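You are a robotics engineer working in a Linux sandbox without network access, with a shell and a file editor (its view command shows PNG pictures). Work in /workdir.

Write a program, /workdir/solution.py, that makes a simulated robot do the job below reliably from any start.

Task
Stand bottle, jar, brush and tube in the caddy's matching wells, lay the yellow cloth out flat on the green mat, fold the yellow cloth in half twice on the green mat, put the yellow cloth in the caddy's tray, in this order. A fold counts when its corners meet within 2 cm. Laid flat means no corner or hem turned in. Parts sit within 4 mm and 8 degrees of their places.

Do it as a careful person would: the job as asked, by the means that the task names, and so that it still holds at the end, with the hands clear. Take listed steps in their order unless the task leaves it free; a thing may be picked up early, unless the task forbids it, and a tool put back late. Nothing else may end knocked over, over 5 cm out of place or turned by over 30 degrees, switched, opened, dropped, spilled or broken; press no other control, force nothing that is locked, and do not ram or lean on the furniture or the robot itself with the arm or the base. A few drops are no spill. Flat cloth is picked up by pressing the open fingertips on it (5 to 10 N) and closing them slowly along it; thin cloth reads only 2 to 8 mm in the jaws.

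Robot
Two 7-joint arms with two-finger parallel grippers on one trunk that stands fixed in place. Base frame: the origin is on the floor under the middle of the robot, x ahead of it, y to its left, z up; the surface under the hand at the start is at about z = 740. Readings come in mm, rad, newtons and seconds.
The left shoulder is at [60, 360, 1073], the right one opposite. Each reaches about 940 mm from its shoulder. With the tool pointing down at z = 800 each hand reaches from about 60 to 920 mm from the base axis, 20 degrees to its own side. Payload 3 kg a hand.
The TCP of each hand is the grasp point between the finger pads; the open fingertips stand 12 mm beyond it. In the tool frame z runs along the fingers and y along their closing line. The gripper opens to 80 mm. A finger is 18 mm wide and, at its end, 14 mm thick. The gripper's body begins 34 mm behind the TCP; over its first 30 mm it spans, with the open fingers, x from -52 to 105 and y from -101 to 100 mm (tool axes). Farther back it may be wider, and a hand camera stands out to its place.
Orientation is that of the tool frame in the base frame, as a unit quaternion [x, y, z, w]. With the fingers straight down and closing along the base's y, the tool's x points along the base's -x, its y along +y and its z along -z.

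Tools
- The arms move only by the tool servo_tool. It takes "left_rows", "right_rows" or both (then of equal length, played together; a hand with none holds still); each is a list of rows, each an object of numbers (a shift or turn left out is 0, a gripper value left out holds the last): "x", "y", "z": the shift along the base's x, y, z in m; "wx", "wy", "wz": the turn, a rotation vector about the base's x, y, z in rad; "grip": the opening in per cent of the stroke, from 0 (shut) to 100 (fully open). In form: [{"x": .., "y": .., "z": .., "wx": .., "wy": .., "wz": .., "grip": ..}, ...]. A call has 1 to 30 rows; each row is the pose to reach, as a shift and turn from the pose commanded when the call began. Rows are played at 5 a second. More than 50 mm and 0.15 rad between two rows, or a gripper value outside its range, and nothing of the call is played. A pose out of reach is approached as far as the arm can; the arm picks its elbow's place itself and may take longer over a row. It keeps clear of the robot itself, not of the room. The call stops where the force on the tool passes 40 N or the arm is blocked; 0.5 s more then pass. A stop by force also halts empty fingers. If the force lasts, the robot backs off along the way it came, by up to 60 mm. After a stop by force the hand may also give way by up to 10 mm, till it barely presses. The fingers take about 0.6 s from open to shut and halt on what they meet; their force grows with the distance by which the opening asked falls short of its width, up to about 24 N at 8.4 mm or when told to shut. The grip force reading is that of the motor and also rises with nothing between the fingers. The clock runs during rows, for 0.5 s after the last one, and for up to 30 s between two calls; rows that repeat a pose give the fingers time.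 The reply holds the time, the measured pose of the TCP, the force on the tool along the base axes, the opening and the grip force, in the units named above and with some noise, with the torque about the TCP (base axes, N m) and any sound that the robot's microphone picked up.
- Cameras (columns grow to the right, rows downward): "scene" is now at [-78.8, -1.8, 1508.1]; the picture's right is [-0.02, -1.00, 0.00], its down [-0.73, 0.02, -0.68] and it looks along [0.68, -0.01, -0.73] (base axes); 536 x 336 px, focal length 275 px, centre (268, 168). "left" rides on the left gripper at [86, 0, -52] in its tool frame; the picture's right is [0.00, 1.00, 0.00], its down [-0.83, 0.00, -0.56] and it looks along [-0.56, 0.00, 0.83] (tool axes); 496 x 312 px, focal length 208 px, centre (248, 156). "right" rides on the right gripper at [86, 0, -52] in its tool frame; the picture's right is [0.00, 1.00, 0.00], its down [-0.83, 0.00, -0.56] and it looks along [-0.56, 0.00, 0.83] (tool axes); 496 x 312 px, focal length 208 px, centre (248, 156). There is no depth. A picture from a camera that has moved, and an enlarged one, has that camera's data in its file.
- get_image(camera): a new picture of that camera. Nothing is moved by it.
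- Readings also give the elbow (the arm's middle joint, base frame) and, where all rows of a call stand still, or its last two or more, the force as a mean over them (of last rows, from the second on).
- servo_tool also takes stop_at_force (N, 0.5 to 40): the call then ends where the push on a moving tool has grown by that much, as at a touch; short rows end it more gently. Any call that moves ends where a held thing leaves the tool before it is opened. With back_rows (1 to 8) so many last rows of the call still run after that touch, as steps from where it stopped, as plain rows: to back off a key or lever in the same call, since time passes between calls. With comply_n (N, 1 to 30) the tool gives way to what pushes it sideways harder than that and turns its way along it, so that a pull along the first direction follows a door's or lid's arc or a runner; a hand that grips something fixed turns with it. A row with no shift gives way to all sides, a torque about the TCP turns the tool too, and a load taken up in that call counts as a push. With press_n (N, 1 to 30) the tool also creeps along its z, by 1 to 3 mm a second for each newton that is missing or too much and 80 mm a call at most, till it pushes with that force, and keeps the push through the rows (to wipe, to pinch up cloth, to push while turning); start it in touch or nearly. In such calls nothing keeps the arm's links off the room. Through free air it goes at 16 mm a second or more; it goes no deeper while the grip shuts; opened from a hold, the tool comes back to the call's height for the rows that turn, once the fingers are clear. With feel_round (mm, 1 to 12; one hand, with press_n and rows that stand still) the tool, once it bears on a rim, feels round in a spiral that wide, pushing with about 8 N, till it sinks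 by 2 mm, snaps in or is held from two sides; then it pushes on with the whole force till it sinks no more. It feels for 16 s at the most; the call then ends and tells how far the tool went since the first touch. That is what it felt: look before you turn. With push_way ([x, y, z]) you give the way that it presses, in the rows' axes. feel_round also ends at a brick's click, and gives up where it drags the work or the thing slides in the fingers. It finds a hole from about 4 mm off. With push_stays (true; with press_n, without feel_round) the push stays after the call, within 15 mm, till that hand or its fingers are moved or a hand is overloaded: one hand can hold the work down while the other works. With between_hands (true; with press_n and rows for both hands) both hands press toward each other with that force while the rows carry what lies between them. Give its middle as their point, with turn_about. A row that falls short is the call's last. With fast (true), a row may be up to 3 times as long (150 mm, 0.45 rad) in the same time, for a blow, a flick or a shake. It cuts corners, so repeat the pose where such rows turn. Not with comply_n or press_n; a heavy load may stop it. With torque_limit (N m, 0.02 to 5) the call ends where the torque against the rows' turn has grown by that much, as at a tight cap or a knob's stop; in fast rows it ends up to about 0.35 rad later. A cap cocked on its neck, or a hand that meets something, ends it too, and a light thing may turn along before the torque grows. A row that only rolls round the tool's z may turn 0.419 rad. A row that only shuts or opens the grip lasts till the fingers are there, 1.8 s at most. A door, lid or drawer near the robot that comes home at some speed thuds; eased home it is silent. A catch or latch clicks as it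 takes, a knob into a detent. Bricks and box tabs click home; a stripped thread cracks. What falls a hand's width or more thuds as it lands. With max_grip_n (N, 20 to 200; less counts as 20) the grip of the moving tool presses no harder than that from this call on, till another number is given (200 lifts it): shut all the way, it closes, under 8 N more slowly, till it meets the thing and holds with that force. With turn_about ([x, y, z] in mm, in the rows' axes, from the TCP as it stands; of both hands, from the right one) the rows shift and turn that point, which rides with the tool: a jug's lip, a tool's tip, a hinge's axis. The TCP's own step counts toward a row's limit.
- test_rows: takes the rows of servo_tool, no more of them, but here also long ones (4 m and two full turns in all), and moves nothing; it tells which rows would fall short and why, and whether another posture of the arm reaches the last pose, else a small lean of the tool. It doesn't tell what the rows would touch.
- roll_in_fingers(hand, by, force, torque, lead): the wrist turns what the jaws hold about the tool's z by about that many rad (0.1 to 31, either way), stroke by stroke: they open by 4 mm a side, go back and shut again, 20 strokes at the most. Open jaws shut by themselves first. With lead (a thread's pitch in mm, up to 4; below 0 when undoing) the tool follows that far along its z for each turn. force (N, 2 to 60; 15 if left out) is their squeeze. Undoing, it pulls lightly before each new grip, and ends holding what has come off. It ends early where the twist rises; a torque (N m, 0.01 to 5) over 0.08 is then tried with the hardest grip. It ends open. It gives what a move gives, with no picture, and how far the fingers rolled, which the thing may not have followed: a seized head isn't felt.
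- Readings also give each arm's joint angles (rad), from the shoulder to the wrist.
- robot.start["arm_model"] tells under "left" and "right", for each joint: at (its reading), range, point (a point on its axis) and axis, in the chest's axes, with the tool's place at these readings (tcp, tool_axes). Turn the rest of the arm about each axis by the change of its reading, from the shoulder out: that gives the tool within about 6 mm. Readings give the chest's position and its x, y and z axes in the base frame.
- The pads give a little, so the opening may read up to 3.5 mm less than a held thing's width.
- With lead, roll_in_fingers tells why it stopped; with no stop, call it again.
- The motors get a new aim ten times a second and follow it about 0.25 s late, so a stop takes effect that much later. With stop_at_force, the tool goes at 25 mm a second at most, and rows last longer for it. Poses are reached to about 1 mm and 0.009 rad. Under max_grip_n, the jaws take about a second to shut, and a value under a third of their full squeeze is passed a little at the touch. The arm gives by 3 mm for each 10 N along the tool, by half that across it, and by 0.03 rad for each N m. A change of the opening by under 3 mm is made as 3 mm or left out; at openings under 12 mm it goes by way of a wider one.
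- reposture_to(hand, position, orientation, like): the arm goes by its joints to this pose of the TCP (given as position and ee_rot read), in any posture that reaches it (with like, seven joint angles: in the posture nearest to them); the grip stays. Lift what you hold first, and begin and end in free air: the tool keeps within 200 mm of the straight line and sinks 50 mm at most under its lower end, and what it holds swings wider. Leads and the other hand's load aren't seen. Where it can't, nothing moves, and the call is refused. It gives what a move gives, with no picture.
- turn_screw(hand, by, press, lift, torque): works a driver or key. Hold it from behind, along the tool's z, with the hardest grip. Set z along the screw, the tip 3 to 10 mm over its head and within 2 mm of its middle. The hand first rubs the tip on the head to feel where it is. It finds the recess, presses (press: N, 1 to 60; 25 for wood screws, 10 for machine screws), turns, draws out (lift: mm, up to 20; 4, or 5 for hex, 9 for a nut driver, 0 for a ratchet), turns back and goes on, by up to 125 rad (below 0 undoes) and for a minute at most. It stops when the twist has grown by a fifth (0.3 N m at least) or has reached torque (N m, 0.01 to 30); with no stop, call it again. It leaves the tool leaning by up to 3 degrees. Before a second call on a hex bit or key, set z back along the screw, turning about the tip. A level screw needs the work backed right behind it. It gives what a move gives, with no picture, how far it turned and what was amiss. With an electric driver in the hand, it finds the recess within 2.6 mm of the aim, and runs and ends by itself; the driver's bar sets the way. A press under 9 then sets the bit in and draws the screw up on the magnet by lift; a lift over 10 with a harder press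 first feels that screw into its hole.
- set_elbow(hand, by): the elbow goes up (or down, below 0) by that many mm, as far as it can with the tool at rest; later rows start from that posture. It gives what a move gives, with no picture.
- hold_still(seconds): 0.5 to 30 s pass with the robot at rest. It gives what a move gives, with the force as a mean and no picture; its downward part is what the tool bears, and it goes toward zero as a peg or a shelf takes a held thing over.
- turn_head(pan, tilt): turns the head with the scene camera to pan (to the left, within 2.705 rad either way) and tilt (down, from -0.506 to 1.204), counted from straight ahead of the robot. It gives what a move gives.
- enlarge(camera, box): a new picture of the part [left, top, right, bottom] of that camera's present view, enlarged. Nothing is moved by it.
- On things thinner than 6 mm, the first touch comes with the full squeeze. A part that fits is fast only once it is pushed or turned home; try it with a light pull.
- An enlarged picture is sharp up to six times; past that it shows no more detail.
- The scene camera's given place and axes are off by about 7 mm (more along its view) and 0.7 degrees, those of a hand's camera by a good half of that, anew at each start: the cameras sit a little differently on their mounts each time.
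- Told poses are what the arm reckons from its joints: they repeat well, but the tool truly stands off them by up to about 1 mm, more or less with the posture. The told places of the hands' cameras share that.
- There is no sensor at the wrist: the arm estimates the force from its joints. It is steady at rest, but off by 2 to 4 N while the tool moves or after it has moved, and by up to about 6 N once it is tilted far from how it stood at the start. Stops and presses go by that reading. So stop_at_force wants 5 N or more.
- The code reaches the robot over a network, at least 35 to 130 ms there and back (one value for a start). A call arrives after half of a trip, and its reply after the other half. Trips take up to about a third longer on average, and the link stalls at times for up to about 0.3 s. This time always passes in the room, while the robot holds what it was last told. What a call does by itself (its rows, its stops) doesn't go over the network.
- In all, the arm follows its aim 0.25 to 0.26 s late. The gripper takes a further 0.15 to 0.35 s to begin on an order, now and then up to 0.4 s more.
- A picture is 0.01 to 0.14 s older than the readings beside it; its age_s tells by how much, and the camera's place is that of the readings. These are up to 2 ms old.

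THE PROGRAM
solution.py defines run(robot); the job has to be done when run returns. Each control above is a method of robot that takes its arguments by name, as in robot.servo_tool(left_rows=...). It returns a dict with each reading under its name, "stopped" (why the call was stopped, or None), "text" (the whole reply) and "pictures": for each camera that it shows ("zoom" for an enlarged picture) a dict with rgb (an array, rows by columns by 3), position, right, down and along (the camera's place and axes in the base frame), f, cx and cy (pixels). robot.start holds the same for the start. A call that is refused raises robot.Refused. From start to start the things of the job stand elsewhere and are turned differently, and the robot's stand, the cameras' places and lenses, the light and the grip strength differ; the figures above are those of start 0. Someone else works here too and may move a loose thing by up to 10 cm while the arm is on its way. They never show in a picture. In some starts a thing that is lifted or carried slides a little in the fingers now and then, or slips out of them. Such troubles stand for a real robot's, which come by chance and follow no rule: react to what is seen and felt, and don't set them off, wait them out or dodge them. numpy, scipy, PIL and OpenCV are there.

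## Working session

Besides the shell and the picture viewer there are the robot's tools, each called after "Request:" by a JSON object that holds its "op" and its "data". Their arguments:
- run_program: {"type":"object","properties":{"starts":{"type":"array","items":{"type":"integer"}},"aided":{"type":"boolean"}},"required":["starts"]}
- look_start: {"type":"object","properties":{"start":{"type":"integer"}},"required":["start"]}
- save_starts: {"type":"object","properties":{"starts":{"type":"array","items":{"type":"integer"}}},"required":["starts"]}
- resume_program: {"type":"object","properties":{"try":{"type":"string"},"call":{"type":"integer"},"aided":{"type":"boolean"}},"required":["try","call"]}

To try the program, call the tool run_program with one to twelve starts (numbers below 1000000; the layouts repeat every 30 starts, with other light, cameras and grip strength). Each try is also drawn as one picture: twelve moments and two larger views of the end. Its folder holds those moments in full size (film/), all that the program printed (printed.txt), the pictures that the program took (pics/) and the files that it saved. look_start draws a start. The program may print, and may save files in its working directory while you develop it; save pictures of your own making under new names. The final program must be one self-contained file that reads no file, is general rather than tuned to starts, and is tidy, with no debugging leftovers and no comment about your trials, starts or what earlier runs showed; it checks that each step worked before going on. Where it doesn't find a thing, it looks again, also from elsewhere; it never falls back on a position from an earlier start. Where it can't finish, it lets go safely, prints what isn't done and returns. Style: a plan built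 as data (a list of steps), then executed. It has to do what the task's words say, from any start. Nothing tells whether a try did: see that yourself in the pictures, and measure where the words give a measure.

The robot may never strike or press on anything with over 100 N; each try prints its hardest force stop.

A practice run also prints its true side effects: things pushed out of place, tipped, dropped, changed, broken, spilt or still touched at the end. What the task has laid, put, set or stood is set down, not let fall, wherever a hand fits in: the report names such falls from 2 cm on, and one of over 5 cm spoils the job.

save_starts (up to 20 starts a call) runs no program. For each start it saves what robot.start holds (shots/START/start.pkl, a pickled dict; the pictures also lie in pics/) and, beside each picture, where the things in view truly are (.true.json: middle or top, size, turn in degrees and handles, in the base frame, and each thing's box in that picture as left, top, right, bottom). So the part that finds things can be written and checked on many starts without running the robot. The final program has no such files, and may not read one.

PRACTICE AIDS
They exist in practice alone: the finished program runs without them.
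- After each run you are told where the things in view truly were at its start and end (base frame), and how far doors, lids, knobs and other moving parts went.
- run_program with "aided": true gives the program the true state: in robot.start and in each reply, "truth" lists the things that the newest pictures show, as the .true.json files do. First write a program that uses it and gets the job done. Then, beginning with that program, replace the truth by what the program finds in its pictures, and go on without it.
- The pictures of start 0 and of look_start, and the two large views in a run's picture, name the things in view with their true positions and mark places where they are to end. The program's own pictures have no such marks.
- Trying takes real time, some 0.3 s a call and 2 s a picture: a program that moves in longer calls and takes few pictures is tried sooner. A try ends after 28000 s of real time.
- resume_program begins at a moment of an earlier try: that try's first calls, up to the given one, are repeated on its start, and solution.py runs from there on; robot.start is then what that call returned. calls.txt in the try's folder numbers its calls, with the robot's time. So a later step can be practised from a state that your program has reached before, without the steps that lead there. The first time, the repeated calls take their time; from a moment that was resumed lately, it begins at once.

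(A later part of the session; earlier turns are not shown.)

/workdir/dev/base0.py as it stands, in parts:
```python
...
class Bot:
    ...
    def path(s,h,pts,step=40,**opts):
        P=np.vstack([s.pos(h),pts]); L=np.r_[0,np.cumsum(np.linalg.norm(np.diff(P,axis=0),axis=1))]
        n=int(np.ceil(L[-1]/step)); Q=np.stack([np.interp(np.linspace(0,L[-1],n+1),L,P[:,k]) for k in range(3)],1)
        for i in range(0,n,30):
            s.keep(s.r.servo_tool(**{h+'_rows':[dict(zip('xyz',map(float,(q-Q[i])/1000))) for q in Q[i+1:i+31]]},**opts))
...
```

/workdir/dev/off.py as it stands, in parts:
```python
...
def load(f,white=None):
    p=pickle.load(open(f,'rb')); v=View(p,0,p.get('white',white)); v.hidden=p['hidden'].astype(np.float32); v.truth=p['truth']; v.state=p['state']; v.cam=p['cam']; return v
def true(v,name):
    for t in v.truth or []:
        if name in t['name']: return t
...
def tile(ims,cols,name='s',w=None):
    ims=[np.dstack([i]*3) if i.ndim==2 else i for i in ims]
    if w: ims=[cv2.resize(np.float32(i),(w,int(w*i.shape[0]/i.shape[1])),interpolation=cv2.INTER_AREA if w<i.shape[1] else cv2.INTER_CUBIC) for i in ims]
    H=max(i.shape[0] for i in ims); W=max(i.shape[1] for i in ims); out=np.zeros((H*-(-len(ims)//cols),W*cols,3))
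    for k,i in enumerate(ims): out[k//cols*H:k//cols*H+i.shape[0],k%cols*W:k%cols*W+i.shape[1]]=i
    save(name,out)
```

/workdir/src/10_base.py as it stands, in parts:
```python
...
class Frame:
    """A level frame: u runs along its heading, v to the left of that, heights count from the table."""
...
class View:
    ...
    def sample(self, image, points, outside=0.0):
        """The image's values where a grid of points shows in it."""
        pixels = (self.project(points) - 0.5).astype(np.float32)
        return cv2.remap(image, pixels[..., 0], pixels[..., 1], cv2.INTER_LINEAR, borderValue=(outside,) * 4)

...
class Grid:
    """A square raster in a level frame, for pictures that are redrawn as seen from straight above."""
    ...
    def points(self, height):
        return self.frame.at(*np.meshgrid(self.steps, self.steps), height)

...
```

```bash
cd /workdir && cat src/20_see.py src/30_items.py
```

```text
# ---------------------------------------------------------------- the things and how they look

# A tone is the middle and the spread of the three figures of View.tones.
GREEN = (-0.95, -0.55, -0.18), (0.8, 0.17, 0.15)
SLATE = (-0.45, -0.06, 0.08), (0.25, 0.04, 0.04)
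BLUE = (-1.0, -0.4, 0.48), (0.6, 0.15, 0.13)
MILKY = (-0.4, -0.02, 0.03), (0.4, 0.05, 0.04)
RED = (-1.45, 0.9, 0.02), (0.6, 0.28, 0.15)
BRISTLE = (-1.7, 0.15, -0.1), (0.6, 0.12, 0.12)
AMBER = (-1.4, 0.25, -0.22), (0.45, 0.11, 0.13)
CHARCOAL = (-1.15, -0.03, 0.07), (0.4, 0.05, 0.06)
PALE_BLUE = (-0.75, -0.29, 0.16), (0.45, 0.08, 0.07)
WHITE = (0.1, -0.01, 0.03), (0.3, 0.05, 0.05)

FLOOR, RIM = 4.0, 22.0
TRAY_HALF = 108.5
ROUND = np.linspace(0, 2 * np.pi, 48, endpoint=False)


@dataclass(frozen=True)
class Item:
    """A round thing that stands upright. Heights count from its foot; its well is given in the tray's frame."""
    name: str
    parts: tuple        # (lower height, upper height, radius, tone), from the foot up
    grip_height: float
    grip_width: tuple
    well: tuple
    well_radius: float

    @property
    def height(self):
        return self.parts[-1][1]

    @property
    def radius(self):
        return max(part[2] for part in self.parts)


BOTTLE = Item("bottle", ((0, 61, 18.0, MILKY), (72, 88, 10.3, BLUE)), 59, (30, 39), (-83.0, 145.0), 21.6)
JAR = Item("jar", ((0, 32, 21.5, AMBER), (32, 43, 22.0, CHARCOAL)), 40, (38, 47), (-19.2, 145.0), 25.7)
BRUSH = Item("brush", ((0, 36, 13.8, RED), (58, 77, 12.0, BRISTLE)), 47, (14, 31), (41.6, 145.0), 17.7)
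TUBE = Item("tube", ((0, 56, 10.7, PALE_BLUE), (56, 69, 11.0, WHITE)), 57, (16, 25), (90.6, 145.0), 14.3)
ITEMS = (BOTTLE, JAR, BRUSH, TUBE)


def circle(centre, radius):
    return np.asarray(centre, float) + radius * np.stack([np.cos(ROUND), np.sin(ROUND), 0 * ROUND], -1)[:, :len(centre)]


def best_cell(score):
    """The column and row of the highest score, and that score."""
    row, column = np.unravel_index(np.argmax(score), score.shape)
    return (column, row), float(score[row, column])


def find_mat(view):
    """The frame of the mat, with u along its length to the robot's right, and its half length and width."""
    grid = Grid(Frame(np.array([700.0, 0.0]), 0.0), 800, 2.0)
    green = ndimage.binary_opening(view.sample(view.likeness(GREEN), grid.points(0)) > 0.1, np.ones((3, 3)))
    patch = largest_patch(ndimage.binary_closing(green, np.ones((5, 5))))
    if patch.sum() * grid.cell ** 2 < 1e5:
        raise Setback("the green mat is not in sight")
    middle, size, degrees = cv2.minAreaRect(np.argwhere(patch)[:, ::-1].astype(np.float32))
    angle = np.radians(degrees) + (np.pi / 2 if size[1] > size[0] else 0)
    return Frame(grid.place(middle), angle % np.pi - np.pi), np.sort(size)[::-1] * grid.cell / 2


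def spot_caddy(view, near):
    """Roughly where the caddy's grey floor shows."""
    grid = Grid(Frame(near, 0.0), 750, 5.0)
    cell, _ = best_cell(cv2.blur(view.sample(view.likeness(SLATE), grid.points(FLOOR)), (35, 35)))
    return grid.place(cell)


def rim_lines(view, grid):
    """Thin light lines at the height of the caddy's rims."""
    points = grid.points(RIM)
    light = view.sample(np.ascontiguousarray(view.tones[..., 0]), points)
    lines = cv2.GaussianBlur(light, (0, 0), 0.6 / grid.cell) - cv2.GaussianBlur(light, (0, 0), 2.5 / grid.cell)
    return np.tanh(lines / 0.12) * ndimage.binary_erosion(view.shows(points), iterations=int(3 / grid.cell))


def caddy_rims():
    side = np.linspace(-TRAY_HALF, TRAY_HALF, 48)
    edges = [np.c_[side, np.full(48, sign * TRAY_HALF)] for sign in (-1, 1)]
    return np.vstack(edges + [edge[:, ::-1] for edge in edges] + [circle(i.well, i.well_radius) for i in ITEMS])


def turned(points, angle):
    return points @ np.array([[np.cos(angle), np.sin(angle)], [-np.sin(angle), np.cos(angle)]])


def line_strength(lines, grid, points):
    cells = (points - grid.steps[0]) / grid.cell
    return ndimage.map_coordinates(lines, [cells[:, 1], cells[:, 0]], order=1).mean()


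def climb(score, start, steps):
    simplex = np.vstack([start, start + np.diag(steps)])
    result = optimize.minimize(lambda x: -score(x), start, method="Nelder-Mead",
                               options={"initial_simplex": simplex, "xatol": 0.002, "fatol": 1e-4})
    return result.x, -result.fun


def find_caddy(view, near):
    """The frame of the caddy's tray, with v towards the wells."""
    grid, rims = Grid(Frame(near, 0.0), 400, 1.0), caddy_rims()
    lines = rim_lines(view, grid)
    broad = cv2.resize(cv2.GaussianBlur(np.maximum(lines, 0), (0, 0), 1.5), (267, 267), interpolation=cv2.INTER_AREA)
    broad -= cv2.GaussianBlur(broad, (0, 0), 3)
    guesses = []
    for angle in np.radians(np.arange(0, 360, 1.5)):
        kernel = np.zeros((141, 141), np.float32)
        cells = np.round(turned(rims, angle) / 3 + 70).astype(int)
        np.add.at(kernel, (cells[:, 1], cells[:, 0]), 1.0)
        cell, score = best_cell(cv2.filter2D(broad, -1, kernel, borderType=cv2.BORDER_CONSTANT))
        guesses.append((score, 3.0 * cell[0] - 399, 3.0 * cell[1] - 399, angle))
    fits = [climb(lambda x: line_strength(lines, grid, turned(rims, x[2]) + x[:2]), np.array(guess[1:]), [1.5, 1.5, 0.01])
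            for guess in sorted(guesses)[-6:]]
    (u, v, angle), strength = max(fits, key=lambda fit: fit[1])
    log("caddy", u, v, angle, strength)  #D
    if strength < 0.17:
        raise Setback("the caddy is not in sight")
    return Frame(grid.frame.at(u, v), wrapped(angle))


def find_well(view, item, caddy, standing):
    """The middle of the item's well, from the rims around it that the standing items leave in sight."""
    for other, foot in standing.items():
        view.hide(np.vstack([circle(foot + h * UP, radius + 1) for *ends, radius, _ in other.parts for h in ends]))
    grid = Grid(Frame(caddy.at(*item.well), caddy.angle), 130, 0.5)
    lines = rim_lines(view, grid)
    rims = caddy_rims() - item.well
    rims = rims[np.linalg.norm(rims, axis=1) < 105]
    shown = view.shows(grid.frame.at(*rims.T[:, None], RIM)).mean()
    start = max((np.array([u, v, 0.0]) for u in range(-8, 9) for v in range(-8, 9)),
                key=lambda x: line_strength(lines, grid, rims + x[:2]))
    fit, strength = climb(lambda x: line_strength(lines, grid, turned(rims, x[2]) + x[:2]), start, [0.5, 0.5, 0.01])
    log("well", item.name, fit, strength, shown)  #D
    if strength < 0.25 * shown:
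        raise Setback(f"the well of the {item.name} is not where it was")
    return grid.frame.at(*fit[:2], FLOOR)


def spot_item(view, item, near, half, foot=FLOOR):
    """Where the item's tones show best, each at its height, and how well they fit there."""
    grid = Grid(Frame(near, 0.0), half, 2.0)
    fit = 1.0
    for low, high, radius, tone in item.parts:
        likeness = view.likeness(tone) * (1 - view.hidden)
        if high == item.height:
            disc = cv2.getStructuringElement(cv2.MORPH_ELLIPSE, (2 * int(radius / 2.4) + 1,) * 2).astype(np.float32)
            fit = fit * cv2.filter2D(view.sample(likeness, grid.points(foot + high)), -1, disc / disc.sum())
        else:
            points = grid.points(foot)
            facing = (view.position - points) * [1, 1, 0]
            facing /= np.linalg.norm(facing, axis=-1, keepdims=True) + 1e-6
            sides = [facing * np.cos(a) + np.cross(UP, facing) * np.sin(a) for a in (-0.7, 0, 0.7)]
            fit = fit * np.mean([view.sample(likeness, points + radius * side + height * UP)
                                 for side in sides for height in np.linspace(low + 5, high - 5, 5)], 0)
    cell, score = best_cell(fit)
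    return grid.place(cell, foot), np.sqrt(max(score, 0))


def item_outline(item, foot, eye):
    """Points on the edges that the item shows to the eye, and the way across each edge."""
    facing = heading(eye - foot)
    points, normals = [], []
    for low, high, radius, tone in item.parts:
        graze = np.arccos(min(radius / max(apart(eye, foot), 1.0), 1.0))
        spots = [(facing + side * graze, h) for side in (-1, 1) for h in np.linspace(low + 2, high - 2, (high - low) // 3)]
        if low == 0:
            spots += [(facing + a, 0) for a in np.linspace(-graze, graze, 14)]
        if high == item.height and tone is not BRISTLE:
            spots += [(a, high) for a in ROUND[::2]]
        normals += [towards(a) for a, _ in spots]
        points += [radius * towards(a) + h * UP for a, h in spots]
    return foot + np.array(points), np.array(normals)


def fit_item(view, item, foot):
    """The item's foot, to a fraction of a millimetre, from a guess that is right to a few."""
    points, normals = item_outline(item, foot, view.position)
    span = max(0.8, 1.1 * np.linalg.norm(view.position - foot) / view.focal)
    grid = Grid(Frame(np.zeros(2), 0.0), 6, 0.4)
    shifts = grid.points(-TABLE).reshape(-1, 1, 3)
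    inner, outer = (view.sample(view.tones, points + shifts + side * span * normals) for side in (-1, 1))
    contrast = np.sqrt(np.linalg.norm((inner - outer) * [1, 2, 2], axis=-1)) * view.shows(points + shifts)
    cell, _ = best_cell(ndimage.gaussian_filter(contrast.mean(1).reshape(len(grid.steps), -1), 1.0))
    return foot + grid.place(cell, -TABLE)


# ---------------------------------------------------------------- the workplace

def hand_points(p, opening):
    """Points on the gripper's body, camera and fingers in a pose."""
    bar = [(x, y) for x in (-32, 0, 32) for y in np.linspace(-101, 101, 15)]
    stalk = [(x, y) for x in np.linspace(-52, 105, 13) for y in (-22, 0, 22)]
    body = [(x, y, z) for x, y in bar + stalk for z in (-34, -49, -64, -85)]
    fingers = [(x, side * (opening / 2 + y), z) for x in (-9, 9) for side in (-1, 1)
               for y, z in ((0, FINGERTIP), (14, FINGERTIP), (17, -10), (24, -30))]
    return p[:3] + rotation(p).apply(body), p[:3] + rotation(p).apply(fingers)


def clearance(points, standing):
    """How far the points keep from the items, given as {item: foot}."""
    gaps = [np.maximum(np.linalg.norm(points[:, :2] - foot[:2], axis=1) - radius - 0.5,
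                       points[:, 2] - foot[2] - min(high + 8, item.height)).min()
            for item, foot in standing.items() for _, high, radius, _ in item.parts]
    return min(gaps, default=np.inf)


class Bench:
    """The robot at its table, with what it has last seen there."""

    def __init__(self, robot):
        self.arms = Arms(robot)
        self.cameras = Cameras(self.arms)
        self.mat = self.mat_half = self.caddy = None
        self.standing = {}

    def park(self, *hands):
        """Raises the open hands and takes them aside."""
        paths = {}
        for hand in hands:
            raised = self.arms.pose(hand)
            raised[2] = max(raised[2], TABLE + 150)
            paths[hand] = [raised, pose(PARKING[hand], 0.0)]
        self.arms.move(paths, opening={hand: STROKE for hand in hands})

    def travel(self, hand, target, opening=STROKE):
        """Takes an empty hand to a pose, over all that stands on the table."""
        start, end = self.arms.pose(hand), target.copy()
        for p in (start, end):
            p[2] = max(p[2], TABLE + 120)
        self.arms.move({hand: [start, end, target]}, opening={hand: opening}, dwell=1)

    def nearest_yaw(self, hand, point, yaw, period=2 * np.pi):
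        choices = yaw_choices(hand, point, yaw, period)
        if not choices:
            raise Setback(f"the {hand} wrist cannot turn that far")
        return min(choices, key=lambda y: abs(y - self.arms.yaw[hand]))

    def look_round(self):
        """Finds the mat and the caddy, first from the head and then from the hands."""
        self.park(*HANDS)
        for pan in (None, -0.4, 0.4, 0.0):
            if pan is not None:
                self.arms.robot.turn_head(pan=pan, tilt=0.8)
            scene = self.cameras.look("scene")
            try:
                self.mat, self.mat_half = find_mat(scene)
                break
            except Setback:
                continue
        else:
            raise Setback("the green mat is not in sight")
        self._calibrate(RIGHT, self.mat.at(-50, -150, 360), self.mat.angle + np.pi / 2)
        self.survey_mat()
        self.park(RIGHT)
        near = spot_caddy(scene, self.mat.origin)
        self._calibrate(LEFT, level(near, TABLE + 270) - 50 * self.mat.u, self.mat.angle)
        self.caddy = find_caddy(self.cameras.look(LEFT), near)

    def _calibrate(self, hand, point, yaw):
        for turn in (0.0, 0.6, -0.6, 1.2):
            self.travel(hand, pose(point, yaw + turn))
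            try:
                return self.cameras.calibrate(hand)
            except Setback:
                continue
        raise Setback(f"the {hand} camera does not show the finger pads clearly")

    def survey_mat(self):
        self.travel(RIGHT, pose(self.mat.at(-50, -150, 360), self.mat.angle + np.pi / 2))
        self.mat, self.mat_half = find_mat(self.cameras.look(RIGHT))
        log("mat", self.mat.origin, np.degrees(self.mat.angle), self.mat_half)  #D

    def survey_caddy(self):
        """Finds the caddy and all items anew; looks from further sides while one of them is missing."""
        found = {}
        for turn in (0.0, -np.pi / 2, np.pi / 2, -np.pi):
            yaw = self.nearest_yaw(LEFT, self.caddy.origin, self.caddy.angle + turn)
            self.travel(LEFT, pose(self.caddy.at(0, 35, 260) - 70 * towards(yaw), yaw))
            view = self.cameras.look(LEFT)
            try:
                self.caddy = find_caddy(view, self.caddy.origin)
            except Setback:
                continue
            for item in ITEMS:
                foot, score = spot_item(view, item, self.caddy.origin, 300)
                log(" spot", item.name, self.caddy.local(foot), score)  #D
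                if score > max(0.33, found.get(item, (None, 0))[1]):
                    found[item] = foot, score
            if len(found) == len(ITEMS):
                break
        self.standing = {item: foot for item, (foot, _) in found.items()}


# ---------------------------------------------------------------- standing the items in their wells

class Stowing:
    """Moves the items from where they stand into their wells, with the left hand."""

    def __init__(self, bench):
        self.bench, self.arms, self.cameras = bench, bench.arms, bench.cameras

    def well_of(self, item):
        return self.bench.caddy.at(*item.well, FLOOR)

    def stand(self, item):
        self.bench.survey_caddy()
        if item not in self.bench.standing:
            raise Setback(f"the {item.name} is not seen standing anywhere")
        others = {other: foot for other, foot in self.bench.standing.items() if other is not item}
        foot = self.bench.standing[item]
        if apart(foot, self.well_of(item)) > 9:
            attitude = self._attitude(item, foot, others)
            foot = self._inspect(item, foot, attitude)
            self._pick(item, foot, attitude)
            self._carry(item, foot, attitude, others)
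            self._seat(item, attitude, others)

    def check(self, item):
        self.bench.survey_caddy()
        if item not in self.bench.standing or apart(self.bench.standing[item], self.well_of(item)) > 9:
            raise Setback(f"the {item.name} does not stand in its well")

    @staticmethod
    def _opening(item):
        return 2 * item.radius + 20

    @staticmethod
    def _grip(item, foot, attitude):
        return np.r_[foot + item.grip_height * UP, attitude]

    def _attitude(self, item, foot, others):
        """The turn and lean of the hand that keep it clear of the other items, at both ends of the way."""
        well = self.well_of(item)
        ranked = []
        for yaw in yaw_choices(LEFT, well, self.bench.caddy.angle, np.pi / 12):
            for lean in (0.0, 0.26, -0.26, 0.45, -0.45):
                attitude = pose(well, yaw, lean, yaw)[3:]
                gaps = []
                for place in (foot, well):
                    body, fingers = hand_points(self._grip(item, place, attitude), self._opening(item))
                    gaps += [clearance(np.vstack([body, fingers]), others), body[:, 2].min() - TABLE - RIM,
                             clearance(body, {item: place}) + 8]
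                if within_reach(LEFT, self._grip(item, foot, attitude)):
                    ranked.append((min(*gaps, 10) - 4 * abs(lean) - 0.7 * abs(yaw - self.bench.caddy.angle), attitude))
        if not ranked or max(rank for rank, _ in ranked) < -1:
            raise Setback(f"there is no room to grip the {item.name}")
        log("attitude", item.name, *max(ranked, key=lambda entry: entry[0]))  #D
        return max(ranked, key=lambda entry: entry[0])[1]

    def _inspect(self, item, near, attitude):
        """Hovers over the item and measures its place; follows it if it has been moved."""
        for _ in range(3):
            self.bench.travel(LEFT, np.r_[level(near, TABLE + 122), attitude])
            view = self.cameras.look(LEFT)
            foot, score = spot_item(view, item, near, 130)
            log(" hover", item.name, foot - near, score)  #D
            if score < 0.3 or apart(foot, near) > 15:
                raise Setback(f"the {item.name} is no longer where it stood")
            foot = fit_item(view, item, foot)
            log(" fit", foot, true(item.name))  #D
            return foot

    def _pick(self, item, foot, attitude):
        grip = self._grip(item, foot, attitude)
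        self.arms.move({LEFT: [np.r_[level(foot, TABLE + 122), attitude], grip]}, step=25,
                       opening={LEFT: self._opening(item)})
        self.arms.jaws({LEFT: [0, 0]})
        log(" grip", self.arms.width(LEFT), self.arms.squeeze(LEFT))  #D
        if not item.grip_width[0] < self.arms.width(LEFT) < item.grip_width[1]:
            raise Setback(f"the jaws did not close on the {item.name}")

    def _carry(self, item, foot, attitude, others):
        """Carries the item just over the rims, round the others where they are in the way."""
        start, end = (level(place, TABLE + RIM + 7) for place in (foot, self.well_of(item)))
        body, fingers = hand_points(self._grip(item, start, attitude), 2 * item.radius)
        load = np.vstack([body[::4], fingers, circle(start, item.radius)]) - start

        def is_free(way):
            places = [a + t * (b - a) for a, b in zip(way, way[1:]) for t in np.linspace(0, 1, 16)]
            return clearance(np.vstack([load + place for place in places]), others) > 7

        detours = [level(self.bench.caddy.at(u, v), start[2]) for u in range(-90, 91, 15) for v in range(-60, 106, 15)]
        ways = [[start, end]] + [[start, via, end] for via in sorted(detours, key=lambda p: apart(start, p) + apart(p, end))]
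        way = next(filter(is_free, ways), [start + 75 * UP, end + 75 * UP, end])
        log(" way", np.array(way))  #D
        self.arms.move({LEFT: [self._grip(item, place, attitude) for place in way]}, step=25, gently=True)

    def _seat(self, item, attitude, others):
        view = self.cameras.look(LEFT)
        log(" carried", self.arms.position(LEFT), true(item.name))  #D
        well = find_well(view, item, self.bench.caddy, {**others, item: self.arms.position(LEFT) - item.grip_height * UP})
        self.arms.move({LEFT: self._grip(item, level(well, TABLE + RIM + 5), attitude)}, step=15)
        stop = self.arms.move({LEFT: self._grip(item, well - 4 * UP, attitude)}, step=5, stop_at_force=6, may_stop=True)
        log(" down", self.arms.position(LEFT)[2] - TABLE - FLOOR - item.grip_height, self.arms.force(LEFT), stop)  #D
        self.arms.jaws({LEFT: self.arms.width(LEFT) + 16})
        self.arms.move({LEFT: np.r_[level(well, TABLE + 122), attitude]}, step=25)
```

```bash
cd /workdir && cat dev/dbg.py dev/ids.py dev/off.py dev/build.sh dev/x_items.py dev/last.sh
```

```text
import pickle, os
LOG=open('log.txt','w'); SHOTS=[]; DBG={'truth':None,'n':0}
def log(*a): print(*[np.round(x,1).tolist() if isinstance(x,np.ndarray) else round(float(x),2) if isinstance(x,(float,np.floating)) else x for x in a],file=LOG,flush=True)
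CALLS=open('trace.txt','w')
def trace(arms,rows,options):
    R=arms.readings
    print(R['time'],len(next(iter(rows.values()))),options or '',*[f"{h[0]} {R[h+'_position']} F{R[h+'_wrist_force']} w{R[h+'_gripper_width']} g{R[h+'_grip_force']}" for h in rows],R['stopped'] or '',file=CALLS,flush=True)
    if R['stopped']: log('STOP',R['time'],R['stopped'][:90])
    elif 'short' in R['text']: log('TEXT',R['time'],R['text'][:200])
def keep(arms,camera,view):
    DBG['n']+=1; os.makedirs('views',exist_ok=True)
    pickle.dump(dict(rgb=view.rgb.astype(np.uint8),hidden=view.hidden>0,position=view.position,right=view.axes[0],down=view.axes[1],along=view.axes[2],f=view.focal,cx=view.centre[0],cy=view.centre[1],white=view.white,cam=camera,truth=DBG['truth'],
        state={k:v for k,v in arms.readings.items() if k not in('pictures','text','arm_model')}),open('views/%03d.pkl'%DBG['n'],'wb'))
class Spy:
    def __init__(s,r): s._r=r; s.start=r.start; s.Refused=r.Refused; DBG['truth']=r.start.get('truth')
    def __getattr__(s,k):
        f=getattr(s._r,k)
        def g(**a):
            rep=f(**a)
            if k in('get_image','enlarge'): DBG['truth']=rep.get('truth')
            return rep
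        return g
def true(name):
    t=_true(name)
    return t if t is None or 'cloth' in name or 'tray' in name else {k:t[k] for k in('centre','tilt','yaw')}
def _true(name):
    for t in DBG['truth'] or []:
        if name in t['name']: return t
def true_cloth(mat,tag=''):
    t=true('yellow cloth')
    if t: c=np.array(t['own_corners']); log('  TRUE',tag,'#%d'%DBG['n'],np.c_[mat.local(c),c[:,2]-740].round().astype(int).tolist(),t['lies_open'],t['top_z']-740); return c
def save(name,im): cv2.imwrite(name+'.png',np.clip(im,0,255).astype(np.uint8)[...,::-1] if im.ndim==3 else np.clip(im,0,255).astype(np.uint8))
START_IDS={0: [585.0, 352.9, 978.2], 1: [481.4, 411.8, 1045.0], 2: [598.9, 338.4, 1065.6], 3: [446.6, 369.8, 985.5], 4: [490.5, 294.4, 1006.5], 5: [586.3, 349.4, 1040.2], 6: [480.7, 376.1, 1026.0], 7: [480.0, 356.9, 1032.9], 8: [535.5, 429.5, 1051.9], 9: [604.3, 323.3, 1044.1], 10: [500.8, 327.9, 984.5], 11: [557.1, 351.9, 982.6], 12: [441.1, 320.3, 1015.2], 13: [517.9, 369.7, 993.3], 14: [476.4, 287.7, 993.5], 15: [552.0, 344.5, 977.7], 16: [514.3, 330.8, 980.6], 17: [405.3, 385.8, 988.7], 18: [403.0, 373.0, 1002.2], 19: [424.9, 347.3, 1074.9], 20: [570.3, 311.1, 1069.3], 21: [526.7, 315.1, 982.2], 22: [454.4, 286.9, 1023.4], 23: [580.3, 281.9, 1049.3], 24: [464.9, 459.1, 1073.5], 25: [564.3, 280.7, 1031.9], 26: [560.1, 354.2, 1043.9], 27: [552.9, 361.3, 1013.4], 28: [482.7, 271.2, 976.4], 29: [552.5, 318.1, 1010.6]}
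def start_id(robot):
    return min(START_IDS,key=lambda k:np.linalg.norm(np.array(START_IDS[k])-robot.start['left_position']))
# offline helpers: from off import *
import glob,pickle,os,sys
_src=''.join(open(f).read() for f in sorted(glob.glob('/workdir/src/*.py')))
exec(_src)
np.set_printoptions(precision=1,suppress=True,linewidth=170)
def log(*a): pass
def load(f,white=None):
    p=pickle.load(open(f,'rb')); v=View(p,0,p.get('white',white)); v.hidden=p['hidden'].astype(np.float32); v.truth=p['truth']; v.state=p['state']; v.cam=p['cam']; return v
def true(v,name):
    for t in v.truth or []:
        if name in t['name']: return t
def save(name,im): cv2.imwrite('/workdir/tmp/'+name+'.png',np.clip(im,0,255).astype(np.uint8)[...,::-1] if im.ndim==3 else np.clip(im,0,255).astype(np.uint8))
def tile(ims,cols,name='s',w=None):
    ims=[np.dstack([i]*3) if i.ndim==2 else i for i in ims]
    if w: ims=[cv2.resize(np.float32(i),(w,int(w*i.shape[0]/i.shape[1])),interpolation=cv2.INTER_AREA if w<i.shape[1] else cv2.INTER_CUBIC) for i in ims]
    H=max(i.shape[0] for i in ims); W=max(i.shape[1] for i in ims); out=np.zeros((H*-(-len(ims)//cols),W*cols,3))
    for k,i in enumerate(ims): out[k//cols*H:k//cols*H+i.shape[0],k%cols*W:k%cols*W+i.shape[1]]=i
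    save(name,out)
#!/bin/bash
# dev/build.sh [extra.py]: dev build (with logging);  dev/build.sh final : clean build
cd /workdir
if [ "$1" = final ]; then cat src/*.py | grep -v '#D$' > solution.py
else cat src/*.py dev/dbg.py dev/ids.py "$@" > solution.py; fi
python -m py_compile solution.py
def run(robot):
    robot=Spy(robot); b=Bench(robot); b.look_round(); s=Stowing(b)
    for it in ITEMS:
        for k in range(3):
            try: s.stand(it); break
            except Setback as e:
                log('SETBACK',b.arms.readings['time'],e); print(e)
                if 'left the tool' in str(e) or b.arms.holds(LEFT): b.cameras.look(LEFT); log(true(it.name)); return
    b.park(LEFT)
#!/bin/bash
# prints dirs of latest run
cd /workdir; n=$(ls runs | tail -1 | cut -d_ -f1); ls -dv runs/${n}_*
```

View /workdir/start0/pics/000_scene.png

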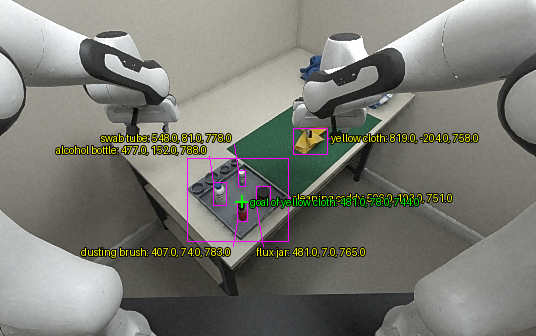

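```bash
cd /workdir && cat dev/lib1.py dev/lib2.py | head -220; ls runs; ls runs/016_start0 runs/016_start0/views; nproc
```

```text
import numpy as np, cv2, pickle, time, os
from scipy.spatial.transform import Rotation as Rot
DOWN = Rot.from_quat([0, 1, 0, 0])
SHOULDER = {'left': np.array([60., 360, 1073]), 'right': np.array([60., -360, 1073])}
def unit(v):
    v=np.asarray(v,float); return v/np.linalg.norm(v)
def rot_of(p):
    return Rot.from_rotvec([p[4], -p[3], 0]) * Rot.from_euler('z', p[5]) * DOWN
def pose(xyz, yaw, tilt=0.0, toward=0.0):
    return np.r_[xyz, tilt*np.cos(toward), tilt*np.sin(toward), yaw]
def bearing(h,p):
    d=np.asarray(p)[:2]-SHOULDER[h][:2]; return np.arctan2(d[1],d[0])
LOG=open('log.txt','w')
def log(*a): print(*[np.round(x,1).tolist() if isinstance(x,np.ndarray) else x for x in a],file=LOG,flush=True)
class Bot:
    def __init__(s, robot):
        s.r = robot; s.last = robot.start; s.shots=[]; s.yaw={'left':0.,'right':0.}; s.calls=0
    def pos(s, h): return np.array(s.last[h + '_position'], float)
    def rot(s, h): return Rot.from_quat(s.last[h + '_ee_rot'])
    def pose(s,h):
        R=s.rot(h); z=R.apply([0,0,1]); tilt=np.arccos(np.clip(-z[2],-1,1)); p=pose(s.pos(h),0,tilt,np.arctan2(z[1],z[0]))
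        y=(Rot.from_rotvec([p[4],-p[3],0]).inv()*R*DOWN.inv()).as_rotvec()[2]
        p[5]=s.yaw[h]+(y-s.yaw[h]+np.pi)%(2*np.pi)-np.pi; return p
    def keep(s, rep):
        if 'left_position' in rep: s.last = rep
        return rep
    def go(s, step=45, turn=0.14, hold=0, opts={}, grip={}, **ways):
        W={h:np.vstack([s.pose(h),np.atleast_2d(w)]) for h,w in ways.items()}
        legs=len(next(iter(W.values())))-1
        cost=np.array([max(max(np.linalg.norm(w[i+1,:3]-w[i,:3])/step,np.linalg.norm(w[i+1,3:]-w[i,3:])/turn*1.0 if np.linalg.norm(w[i+1,3:5]-w[i,3:5])<1e-6 else
             20*(rot_of(w[i]+(w[i+1]-w[i])*.05)*rot_of(w[i]).inv()).magnitude()/turn*1.1) for w in W.values()) for i in range(legs)])+1e-6
        L=np.r_[0,np.cumsum(cost)]; n=int(np.ceil(L[-1])); t=np.r_[np.linspace(0,L[-1],n+1),[L[-1]]*hold]
        P={h:np.stack([np.interp(t,L,w[:,k]) for k in range(6)],1) for h,w in W.items()}
        for i in range(0,len(t)-1,20):
            a={}
            for h,p in P.items():
                a[h+'_rows']=[dict(zip(('x','y','z','wx','wy','wz'),map(float,np.r_[(q[:3]-p[i,:3])/1000,(rot_of(q)*rot_of(p[i]).inv()).as_rotvec()])),**({'grip':grip[h]} if h in grip else {})) for q in p[i+1:i+21]]
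            rep=s.keep(s.r.servo_tool(**a,**opts))
            for h,p in P.items(): s.yaw[h]=p[min(i+20,len(p)-1),5]
            if rep['stopped']: log('STOPPED',rep['stopped']); break
        for h,p in P.items():
            e=np.linalg.norm(s.pos(h)-p[-1,:3]); er=(s.rot(h)*rot_of(p[-1]).inv()).magnitude()
            if e>6 or er>.05: log('SHORT',h,round(e,1),round(er,2),p[-1],s.last[h+'_joint angles'])
        return rep
    def shift(s,h,d,**k):
        p=s.pose(h); p[:3]+=d; return s.go(**{h:p},**k)
    def jaw(s,n=2,**g): return s.keep(s.r.servo_tool(**{h+'_rows':[dict(grip=v)]*n for h,v in g.items()}))
    def shot(s, cam, box=None, tag=''):
        rep = s.r.get_image(camera=cam) if box is None else s.r.enlarge(camera=cam, box=[int(b) for b in box])
        p = rep['pictures']['zoom' if box is not None else cam]
        s.shots.append(dict(p, cam=cam, tag=tag, truth=rep.get('truth'), state={k:v for k,v in s.last.items() if k not in('pictures','text','arm_model')}))
        return p
    def dump(s): pickle.dump(s.shots, open('shots.pkl','wb'))
    def proj(s,p,X):
        d=np.asarray(X,float)-p['position']; z=d@p['along']
        return np.stack([p['cx']+p['f']*(d@p['right'])/z, p['cy']+p['f']*(d@p['down'])/z],-1)
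    def zoom(s,X,r,cam='scene',tag=''):
        if cam!='scene' or not hasattr(s,'sc'): p=s.shot(cam)
        else: p=s.sc
        if cam=='scene': s.sc=p
        c=s.proj(p,X); q=r*p['f']/np.linalg.norm(np.array(X)-p['position']); H,W=p['rgb'].shape[:2]
        z=s.shot(cam,[max(0,c[0]-q),max(0,c[1]-q),min(W,c[0]+q),min(H,c[1]+q)],tag)
        return s.cloth(tag)
    def cloth(s,tag=''):
        for t in s.shots[-1]['truth'] or []:
            if t['name']=='yellow cloth':
                log(tag,round(s.last['time'],1),[[int(x) for x in c] for c in t['own_corners']],t['lies_open'],t['top_z']); s.cen=np.array(t['centre']); return np.array(t['own_corners'])
    def st(s,h,tag=''):
        L=s.last; log(tag,h,L['time'],L[h+'_position'],'F',L[h+'_wrist_force'],'w',L[h+'_gripper_width'],'g',L[h+'_grip_force'],L['stopped'] or '')
    def grab(s,h,xy,yaw,opening=50,force=7):
        s.go(**{h:[pose([*xy,max(830,s.pos(h)[2])],yaw),pose([*xy,790],yaw)]},grip={h:opening})
        s.go(**{h:pose([*xy,762],yaw)},step=15)
        s.keep(s.r.servo_tool(**{h+'_rows':[dict(grip=opening)]*3},press_n=force))
        s.keep(s.r.servo_tool(**{h+'_rows':[dict(grip=0)]*3},press_n=force))
        s.jaw(**{h:0}); s.st(h,'shut')
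def wrap(a,lo=-np.pi/2): return (a-lo)%np.pi+lo
U=np.array([.7071,-.7071,0]); V=np.array([.7071,.7071,0]); Z=np.array([0,0,1.])
def M(u,v,z): return np.array([827,-191,740.])+u*U+v*V+[0,0,z]

def span(h,p):
    z=rot_of(p).apply([0,0,1]); f=p[:3]-207*z-SHOULDER[h]; a=f@z
    return np.hypot(np.linalg.norm(f-a*z)-88,a)
def lean(h,xyz,yaw,least=0):
    for t in np.arange(least,1.3,.03):
        p=pose(xyz,yaw,t,bearing(h,xyz))
        if span(h,p)<702: break
    return p
def W(b,h): return b.last[h+'_gripper_width']
def two(b,L,R,yl,yr,tl=0,**k):
    return b.go(left=[lean('left',p,yl,tl) for p in L],right=[lean('right',p,yr) for p in R],**k)
def pinch(b,h,xy,yaw,op,force=7):
    b.go(**{h:[lean(h,[*xy,max(830,b.pos(h)[2])],yaw),lean(h,[*xy,790],yaw)]},grip={h:op})
    b.go(**{h:lean(h,[*xy,762],yaw)},step=15)
    b.keep(b.r.servo_tool(**{h+'_rows':[dict(grip=op)]*3},press_n=force)); t=b.last['time']
    b.keep(b.r.servo_tool(**{h+'_rows':[dict(grip=0)]*3},press_n=force)); b.st(h,'shut %.1f'%(b.last['time']-t))
    b.go(**{h:lean(h,[*xy,775],yaw)},step=8,grip={h:0},hold=2); b.st(h,'up')
    return W(b,h)>.5
def optionI(b,xy,yaw,op=45):
    b.go(left=pose([450,400,1000],0))
    for i in range(3):
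        if pinch(b,'right',xy,yaw,op+10*i): break
    H=M(-222,-70,555)
    b.go(right=[pose([*xy,1000],yaw),pose(H,yaw)],hold=2); b.st('right')
    if W(b,'right')<.5: return
    c=b.zoom(H-200*Z,280); log('dist',np.linalg.norm(c-b.pos('right'),axis=1)); iD=np.argmin(c[:,2]); tip=c[iD]
    az=np.radians(-85); off=tip-H; turn=az+np.pi-np.arctan2(off[1],off[0]); yaw=(yaw+turn+1.6)%(2*np.pi)-1.6
    yaw=min(yaw,3.6)
    b.go(right=pose(H,yaw),hold=3)
    for i in range(3):
        b.shot('scene'); c=b.cloth(); tip=c[iD]; L=np.linalg.norm(tip-b.pos('right'))
        tilt=1.45; d=rot_of(pose(tip,0,tilt,az)).apply([0,0,1]); g=tip+(14+5*i)*unit(H-tip)+4*d
        b.go(left=[pose([600,300,1000],az,tilt,az)]*(i==0)+[pose(g-150*d,az,tilt,az)],grip={'left':100}); b.shot('left')
        b.go(left=pose(g,az,tilt,az),step=25); b.shot('left')
        b.jaw(4,left=0); b.st('left','air')
        if W(b,'left')>.5: break
        b.go(left=pose(g-150*d,az,tilt,az),grip={'left':100})
    else: return
    S=L-25; yr=min([np.pi/4,np.pi*5/4,-np.pi/4,np.pi*3/4],key=lambda y:abs(y-yaw)+(y>3.8)*9); yl=-np.pi/4
    b.go(left=pose(M(-330,20,330),yl,.9,az),right=pose(M(-120,-70,480),yr))
    two(b,[M(-300,60,330)],[M(-300+S,60,330)],yl,yr,.8,hold=2); b.st('left'); b.st('right'); b.zoom(M(-160,40,200),300)
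    vz=[(60,280),(-60,170),(-190,90)]
    two(b,[M(-300,v,z) for v,z in vz],[M(-300+S,v,z) for v,z in vz],yl,yr,.8,step=30)
    b.go(right=lean('right',M(-300+S,-190,40),yr),step=25)
    b.jaw(right=60); b.go(right=[pose(M(60,-190,200),yr),pose([600,-450,1000],0)])
    c=b.zoom(M(-130,-50,0),300)
    iE=max([(iD+1)%4,(iD+3)%4],key=lambda i:c[i]@V); E=c[iE]
    d=unit(unit(c[iD]-E)[:2]@np.array([[1,1],[-1,1]]))
    for i in range(3):
        if pinch(b,'right',E[:2]+(24+4*i)*d,wrap(np.arctan2(d[1],d[0]),-.6),45+5*i): break
    else: return
    b.shot('right')
    yr=np.pi*3/4 if b.yaw['right']>np.pi/4 else -np.pi/4; yl=-np.pi/4
    b.go(right=lean('right',b.pos('right')+60*Z,b.yaw['right']))
    two(b,[M(-300,-60,350)],[M(-60,-60,350)],yl,yr)
    for S in (255,270,280,290,300):
        two(b,[M(-300,-60,350)],[M(-300+S,-60,350)],yl,yr,hold=2); f=np.array(b.last['left_wrist_force'])@U-np.array(b.last['right_wrist_force'])@U
        log('S',S,round(f,1),W(b,'left'),W(b,'right'))
        if S==255: f0=f
        if S==270: b.zoom(M(-160,-60,200),300)
        if f-f0>5: break
    S-=8
    vz=[(125,340),(125,290),(-20,150),(-140,40),(-178,20)]
    two(b,[M(-295,v,z) for v,z in vz],[M(-295+S,v,z) for v,z in vz],yl,yr,step=30)
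    b.jaw(3,left=40,right=40)
    two(b,[M(-295,-200,40),M(-295,-200,150)],[M(-295+S,-200,40),M(-295+S,-200,150)],yl,yr)
    b.go(left=pose([450,400,1000],0),right=pose([550,-450,1000],0))
    b.zoom(M(-150,-20,0),260)
    return True
def pad_error(b,h):
    p=b.shot(h); im=cv2.GaussianBlur(p['rgb'].astype(np.float32).max(2),(0,0),.7); q=[]
    for x0,x1 in((95,200),(296,400)):
        r=im[190:305,x0:x1]; m=cv2.morphologyEx((r<np.percentile(r,5)*1.3+22).astype(np.uint8),cv2.MORPH_OPEN,np.ones((3,3)))
        n,l,st,c=cv2.connectedComponentsWithStats(m); k=1+np.argmax(st[1:,4]); q.append([c[k,0]+x0+.5,c[k,1]+190.5])
    q=np.array(q); T=b.rot(h).inv(); c=T.apply(np.array(p['position'])-b.pos(h)); ax=T.apply(np.array([p['right'],p['down'],p['along']]))
    d=np.array([(q[:,0]-p['cx'])/p['f'],(q[:,1]-p['cy'])/p['f'],[1,1]]).T@ax
    X=c+94/np.linalg.norm(d[0]-d[1])*d
    if not hasattr(b,'err'): b.err={}
    b.err[h]=np.array([-3.5,.2,3.6])-X.mean(0); log('err',h,b.err[h])
def view(b,h,box=None):
    p=dict(b.shot(h,box)); p['position']=np.array(p['position'])+b.rot(h).apply(b.err[h]); return p
def yellow(rgb):
    r,g,bl=np.moveaxis(rgb.astype(np.float32),-1,0); return ((r-bl)/(r+g+bl+20)>.18)&(r>.95*g)
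def ortho(b,p,c,half,z=741.5,res=1.):
    g=np.arange(-half,half,res)+res/2; X=np.r_[c[:2],z]+g[None,:,None]*U-g[:,None,None]*V
    uv=b.proj(p,X).astype(np.float32)-.5
    return cv2.remap(p['rgb'],uv[...,0],uv[...,1],cv2.INTER_LINEAR)
def edge_along(b,p,X,n,z=741.5):
    t=np.arange(-50,60,.5); uv=b.proj(p,np.r_[X[:2],z]+t[:,None]*n).astype(np.float32)-.5
    m=yellow(cv2.remap(p['rgb'],uv[None,:,0],uv[None,:,1],cv2.INTER_LINEAR))[0]
    return np.r_[X[:2],z]+t[np.nonzero(m)[0].max()]*n
def rolled(xyz,yaw,roll,n):
    return pose(xyz,yaw,roll,np.arctan2(n[1],n[0]))
def rows(b,h,gs,d=(0,0,0),**k):
    b.keep(b.r.servo_tool(**{h+'_rows':[dict(grip=float(g),**dict(zip('xyz',np.array(d)*(i+1)/len(gs)/1000))) for i,g in enumerate(gs)]},**k)); b.st(h,'%d>%d'%(gs[0],gs[-1]))
003_start0
004_start0
005_start0
006_start0
006_start2
006_start4
006_start5
007_start0
007_start10
007_start2
007_start4
007_start5
007_start9
008_start0
008_start10
008_start2
008_start4
008_start5
008_start9
009_start0
009_start2
009_start5
010_start0
010_start2
010_start4
010_start5
010_start9
011_start0
011_start2
011_start4
011_start9
012_start0
013_start0
014_start0
015_start0
015_start1
015_start10
015_start17
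015_start24
015_start3
015_start5
015_start8
016_start0
016_start1
016_start2
016_start8
runs/016_start0:
calls.txt
film
film.png
log.txt
pics
printed.txt
solution.py
trace.txt
views

runs/016_start0/views:
001.pkl
002.pkl
003.pkl
004.pkl
005.pkl
006.pkl
007.pkl
008.pkl
009.pkl
010.pkl
011.pkl
012.pkl
013.pkl
014.pkl
015.pkl
016.pkl
017.pkl
018.pkl
019.pkl
020.pkl
021.pkl
022.pkl
023.pkl
024.pkl
025.pkl
026.pkl
027.pkl
2
```

View /workdir/runs/011_start0/film.png

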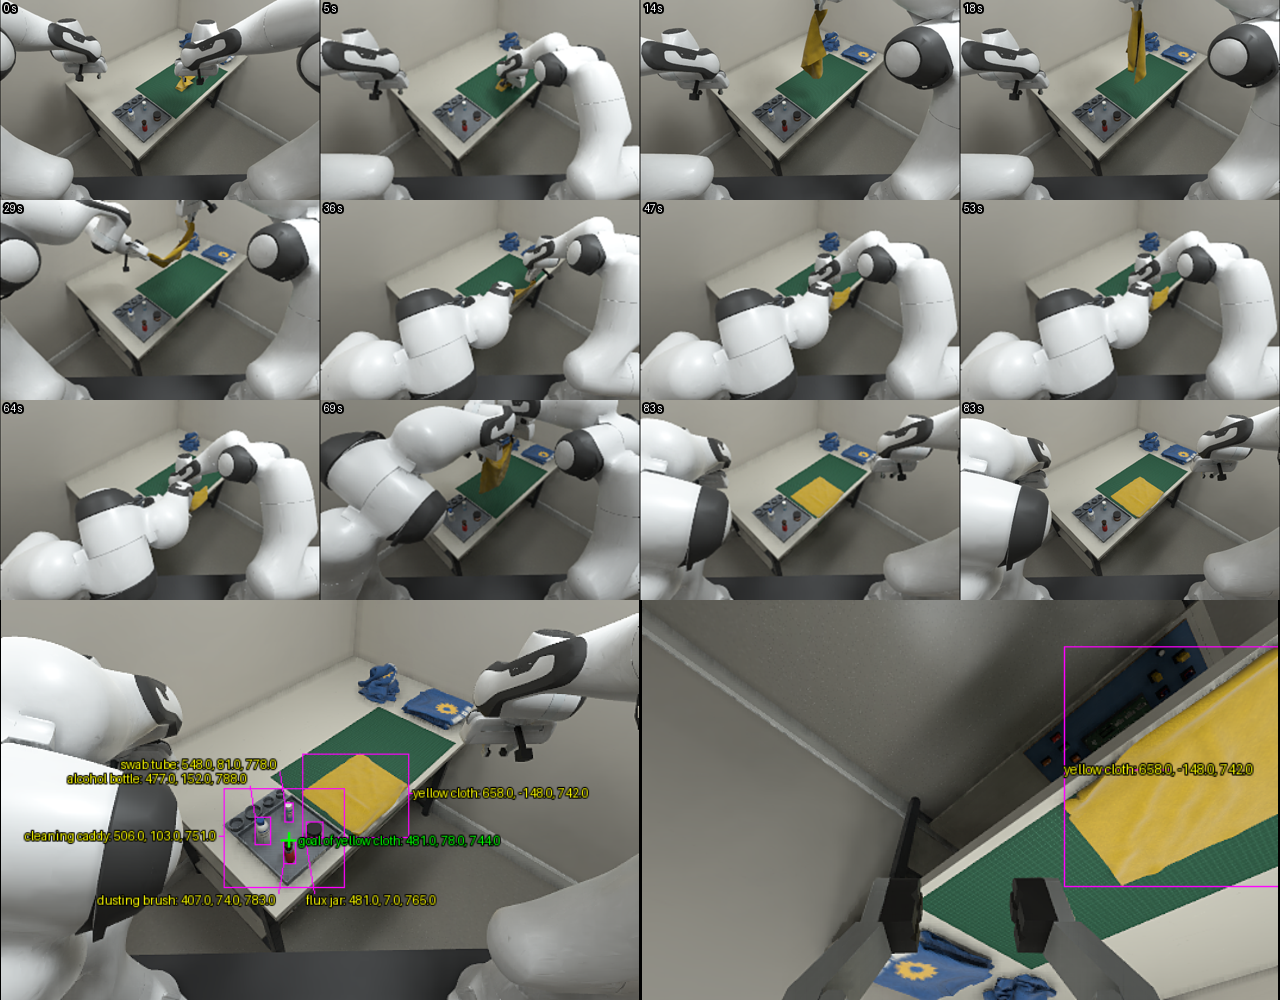

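```bash
cd /workdir && python - <<'E'
import sys; sys.path.insert(0,'dev')
from off import *
for f in sorted(glob.glob('runs/016_start0/views/00[1-5].pkl')):
    v=load(f); print(f,v.cam,v.position, v.white)
v=load('runs/016_start0/views/003.pkl'); print(true(v,'yellow cloth'))
print([t['name'] for t in load('runs/016_start0/views/001.pkl').truth])
g=Grid(Frame(np.array([827.,-191]),-np.pi/4),330,1.0)
o=v.sample(v.rgb,g.points(0))[::-1]
tile([cv2.resize(v.rgb,None,fx=1.5,fy=1.5),o],2)
E
```

```text
runs/016_start0/views/001.pkl scene [ -78.9   -1.9 1508.1] [189. 189. 181.]
runs/016_start0/views/002.pkl right [ 631.7 -328.2 1151.5] [197. 201. 190.]
runs/016_start0/views/003.pkl right [ 638.2 -324.5 1148.3] [197. 201. 190.]
runs/016_start0/views/004.pkl left [ 394.3  153.8 1062.5] [184. 180. 169.]
runs/016_start0/views/005.pkl left [ 394.   153.2 1056. ] [184. 180. 169.]
{'name': 'yellow cloth', 'centre': [819.0, -204.0, 758.0], 'corners': [[729.0, -204.0, 776.0], [882.0, -253.0, 758.0], [892.0, -138.0, 741.0], [734.0, -119.0, 747.0]], 'top_z': 795.0, 'own_corners': [[892.0, -138.0, 741.0], [866.0, -225.0, 741.0], [788.0, -258.0, 744.0], [729.0, -131.0, 741.0]], 'lies_open': 0.21}
['alcohol bottle', 'flux jar', 'dusting brush', 'swab tube', 'yellow cloth', "caddy's tray", 'cleaning caddy']
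```

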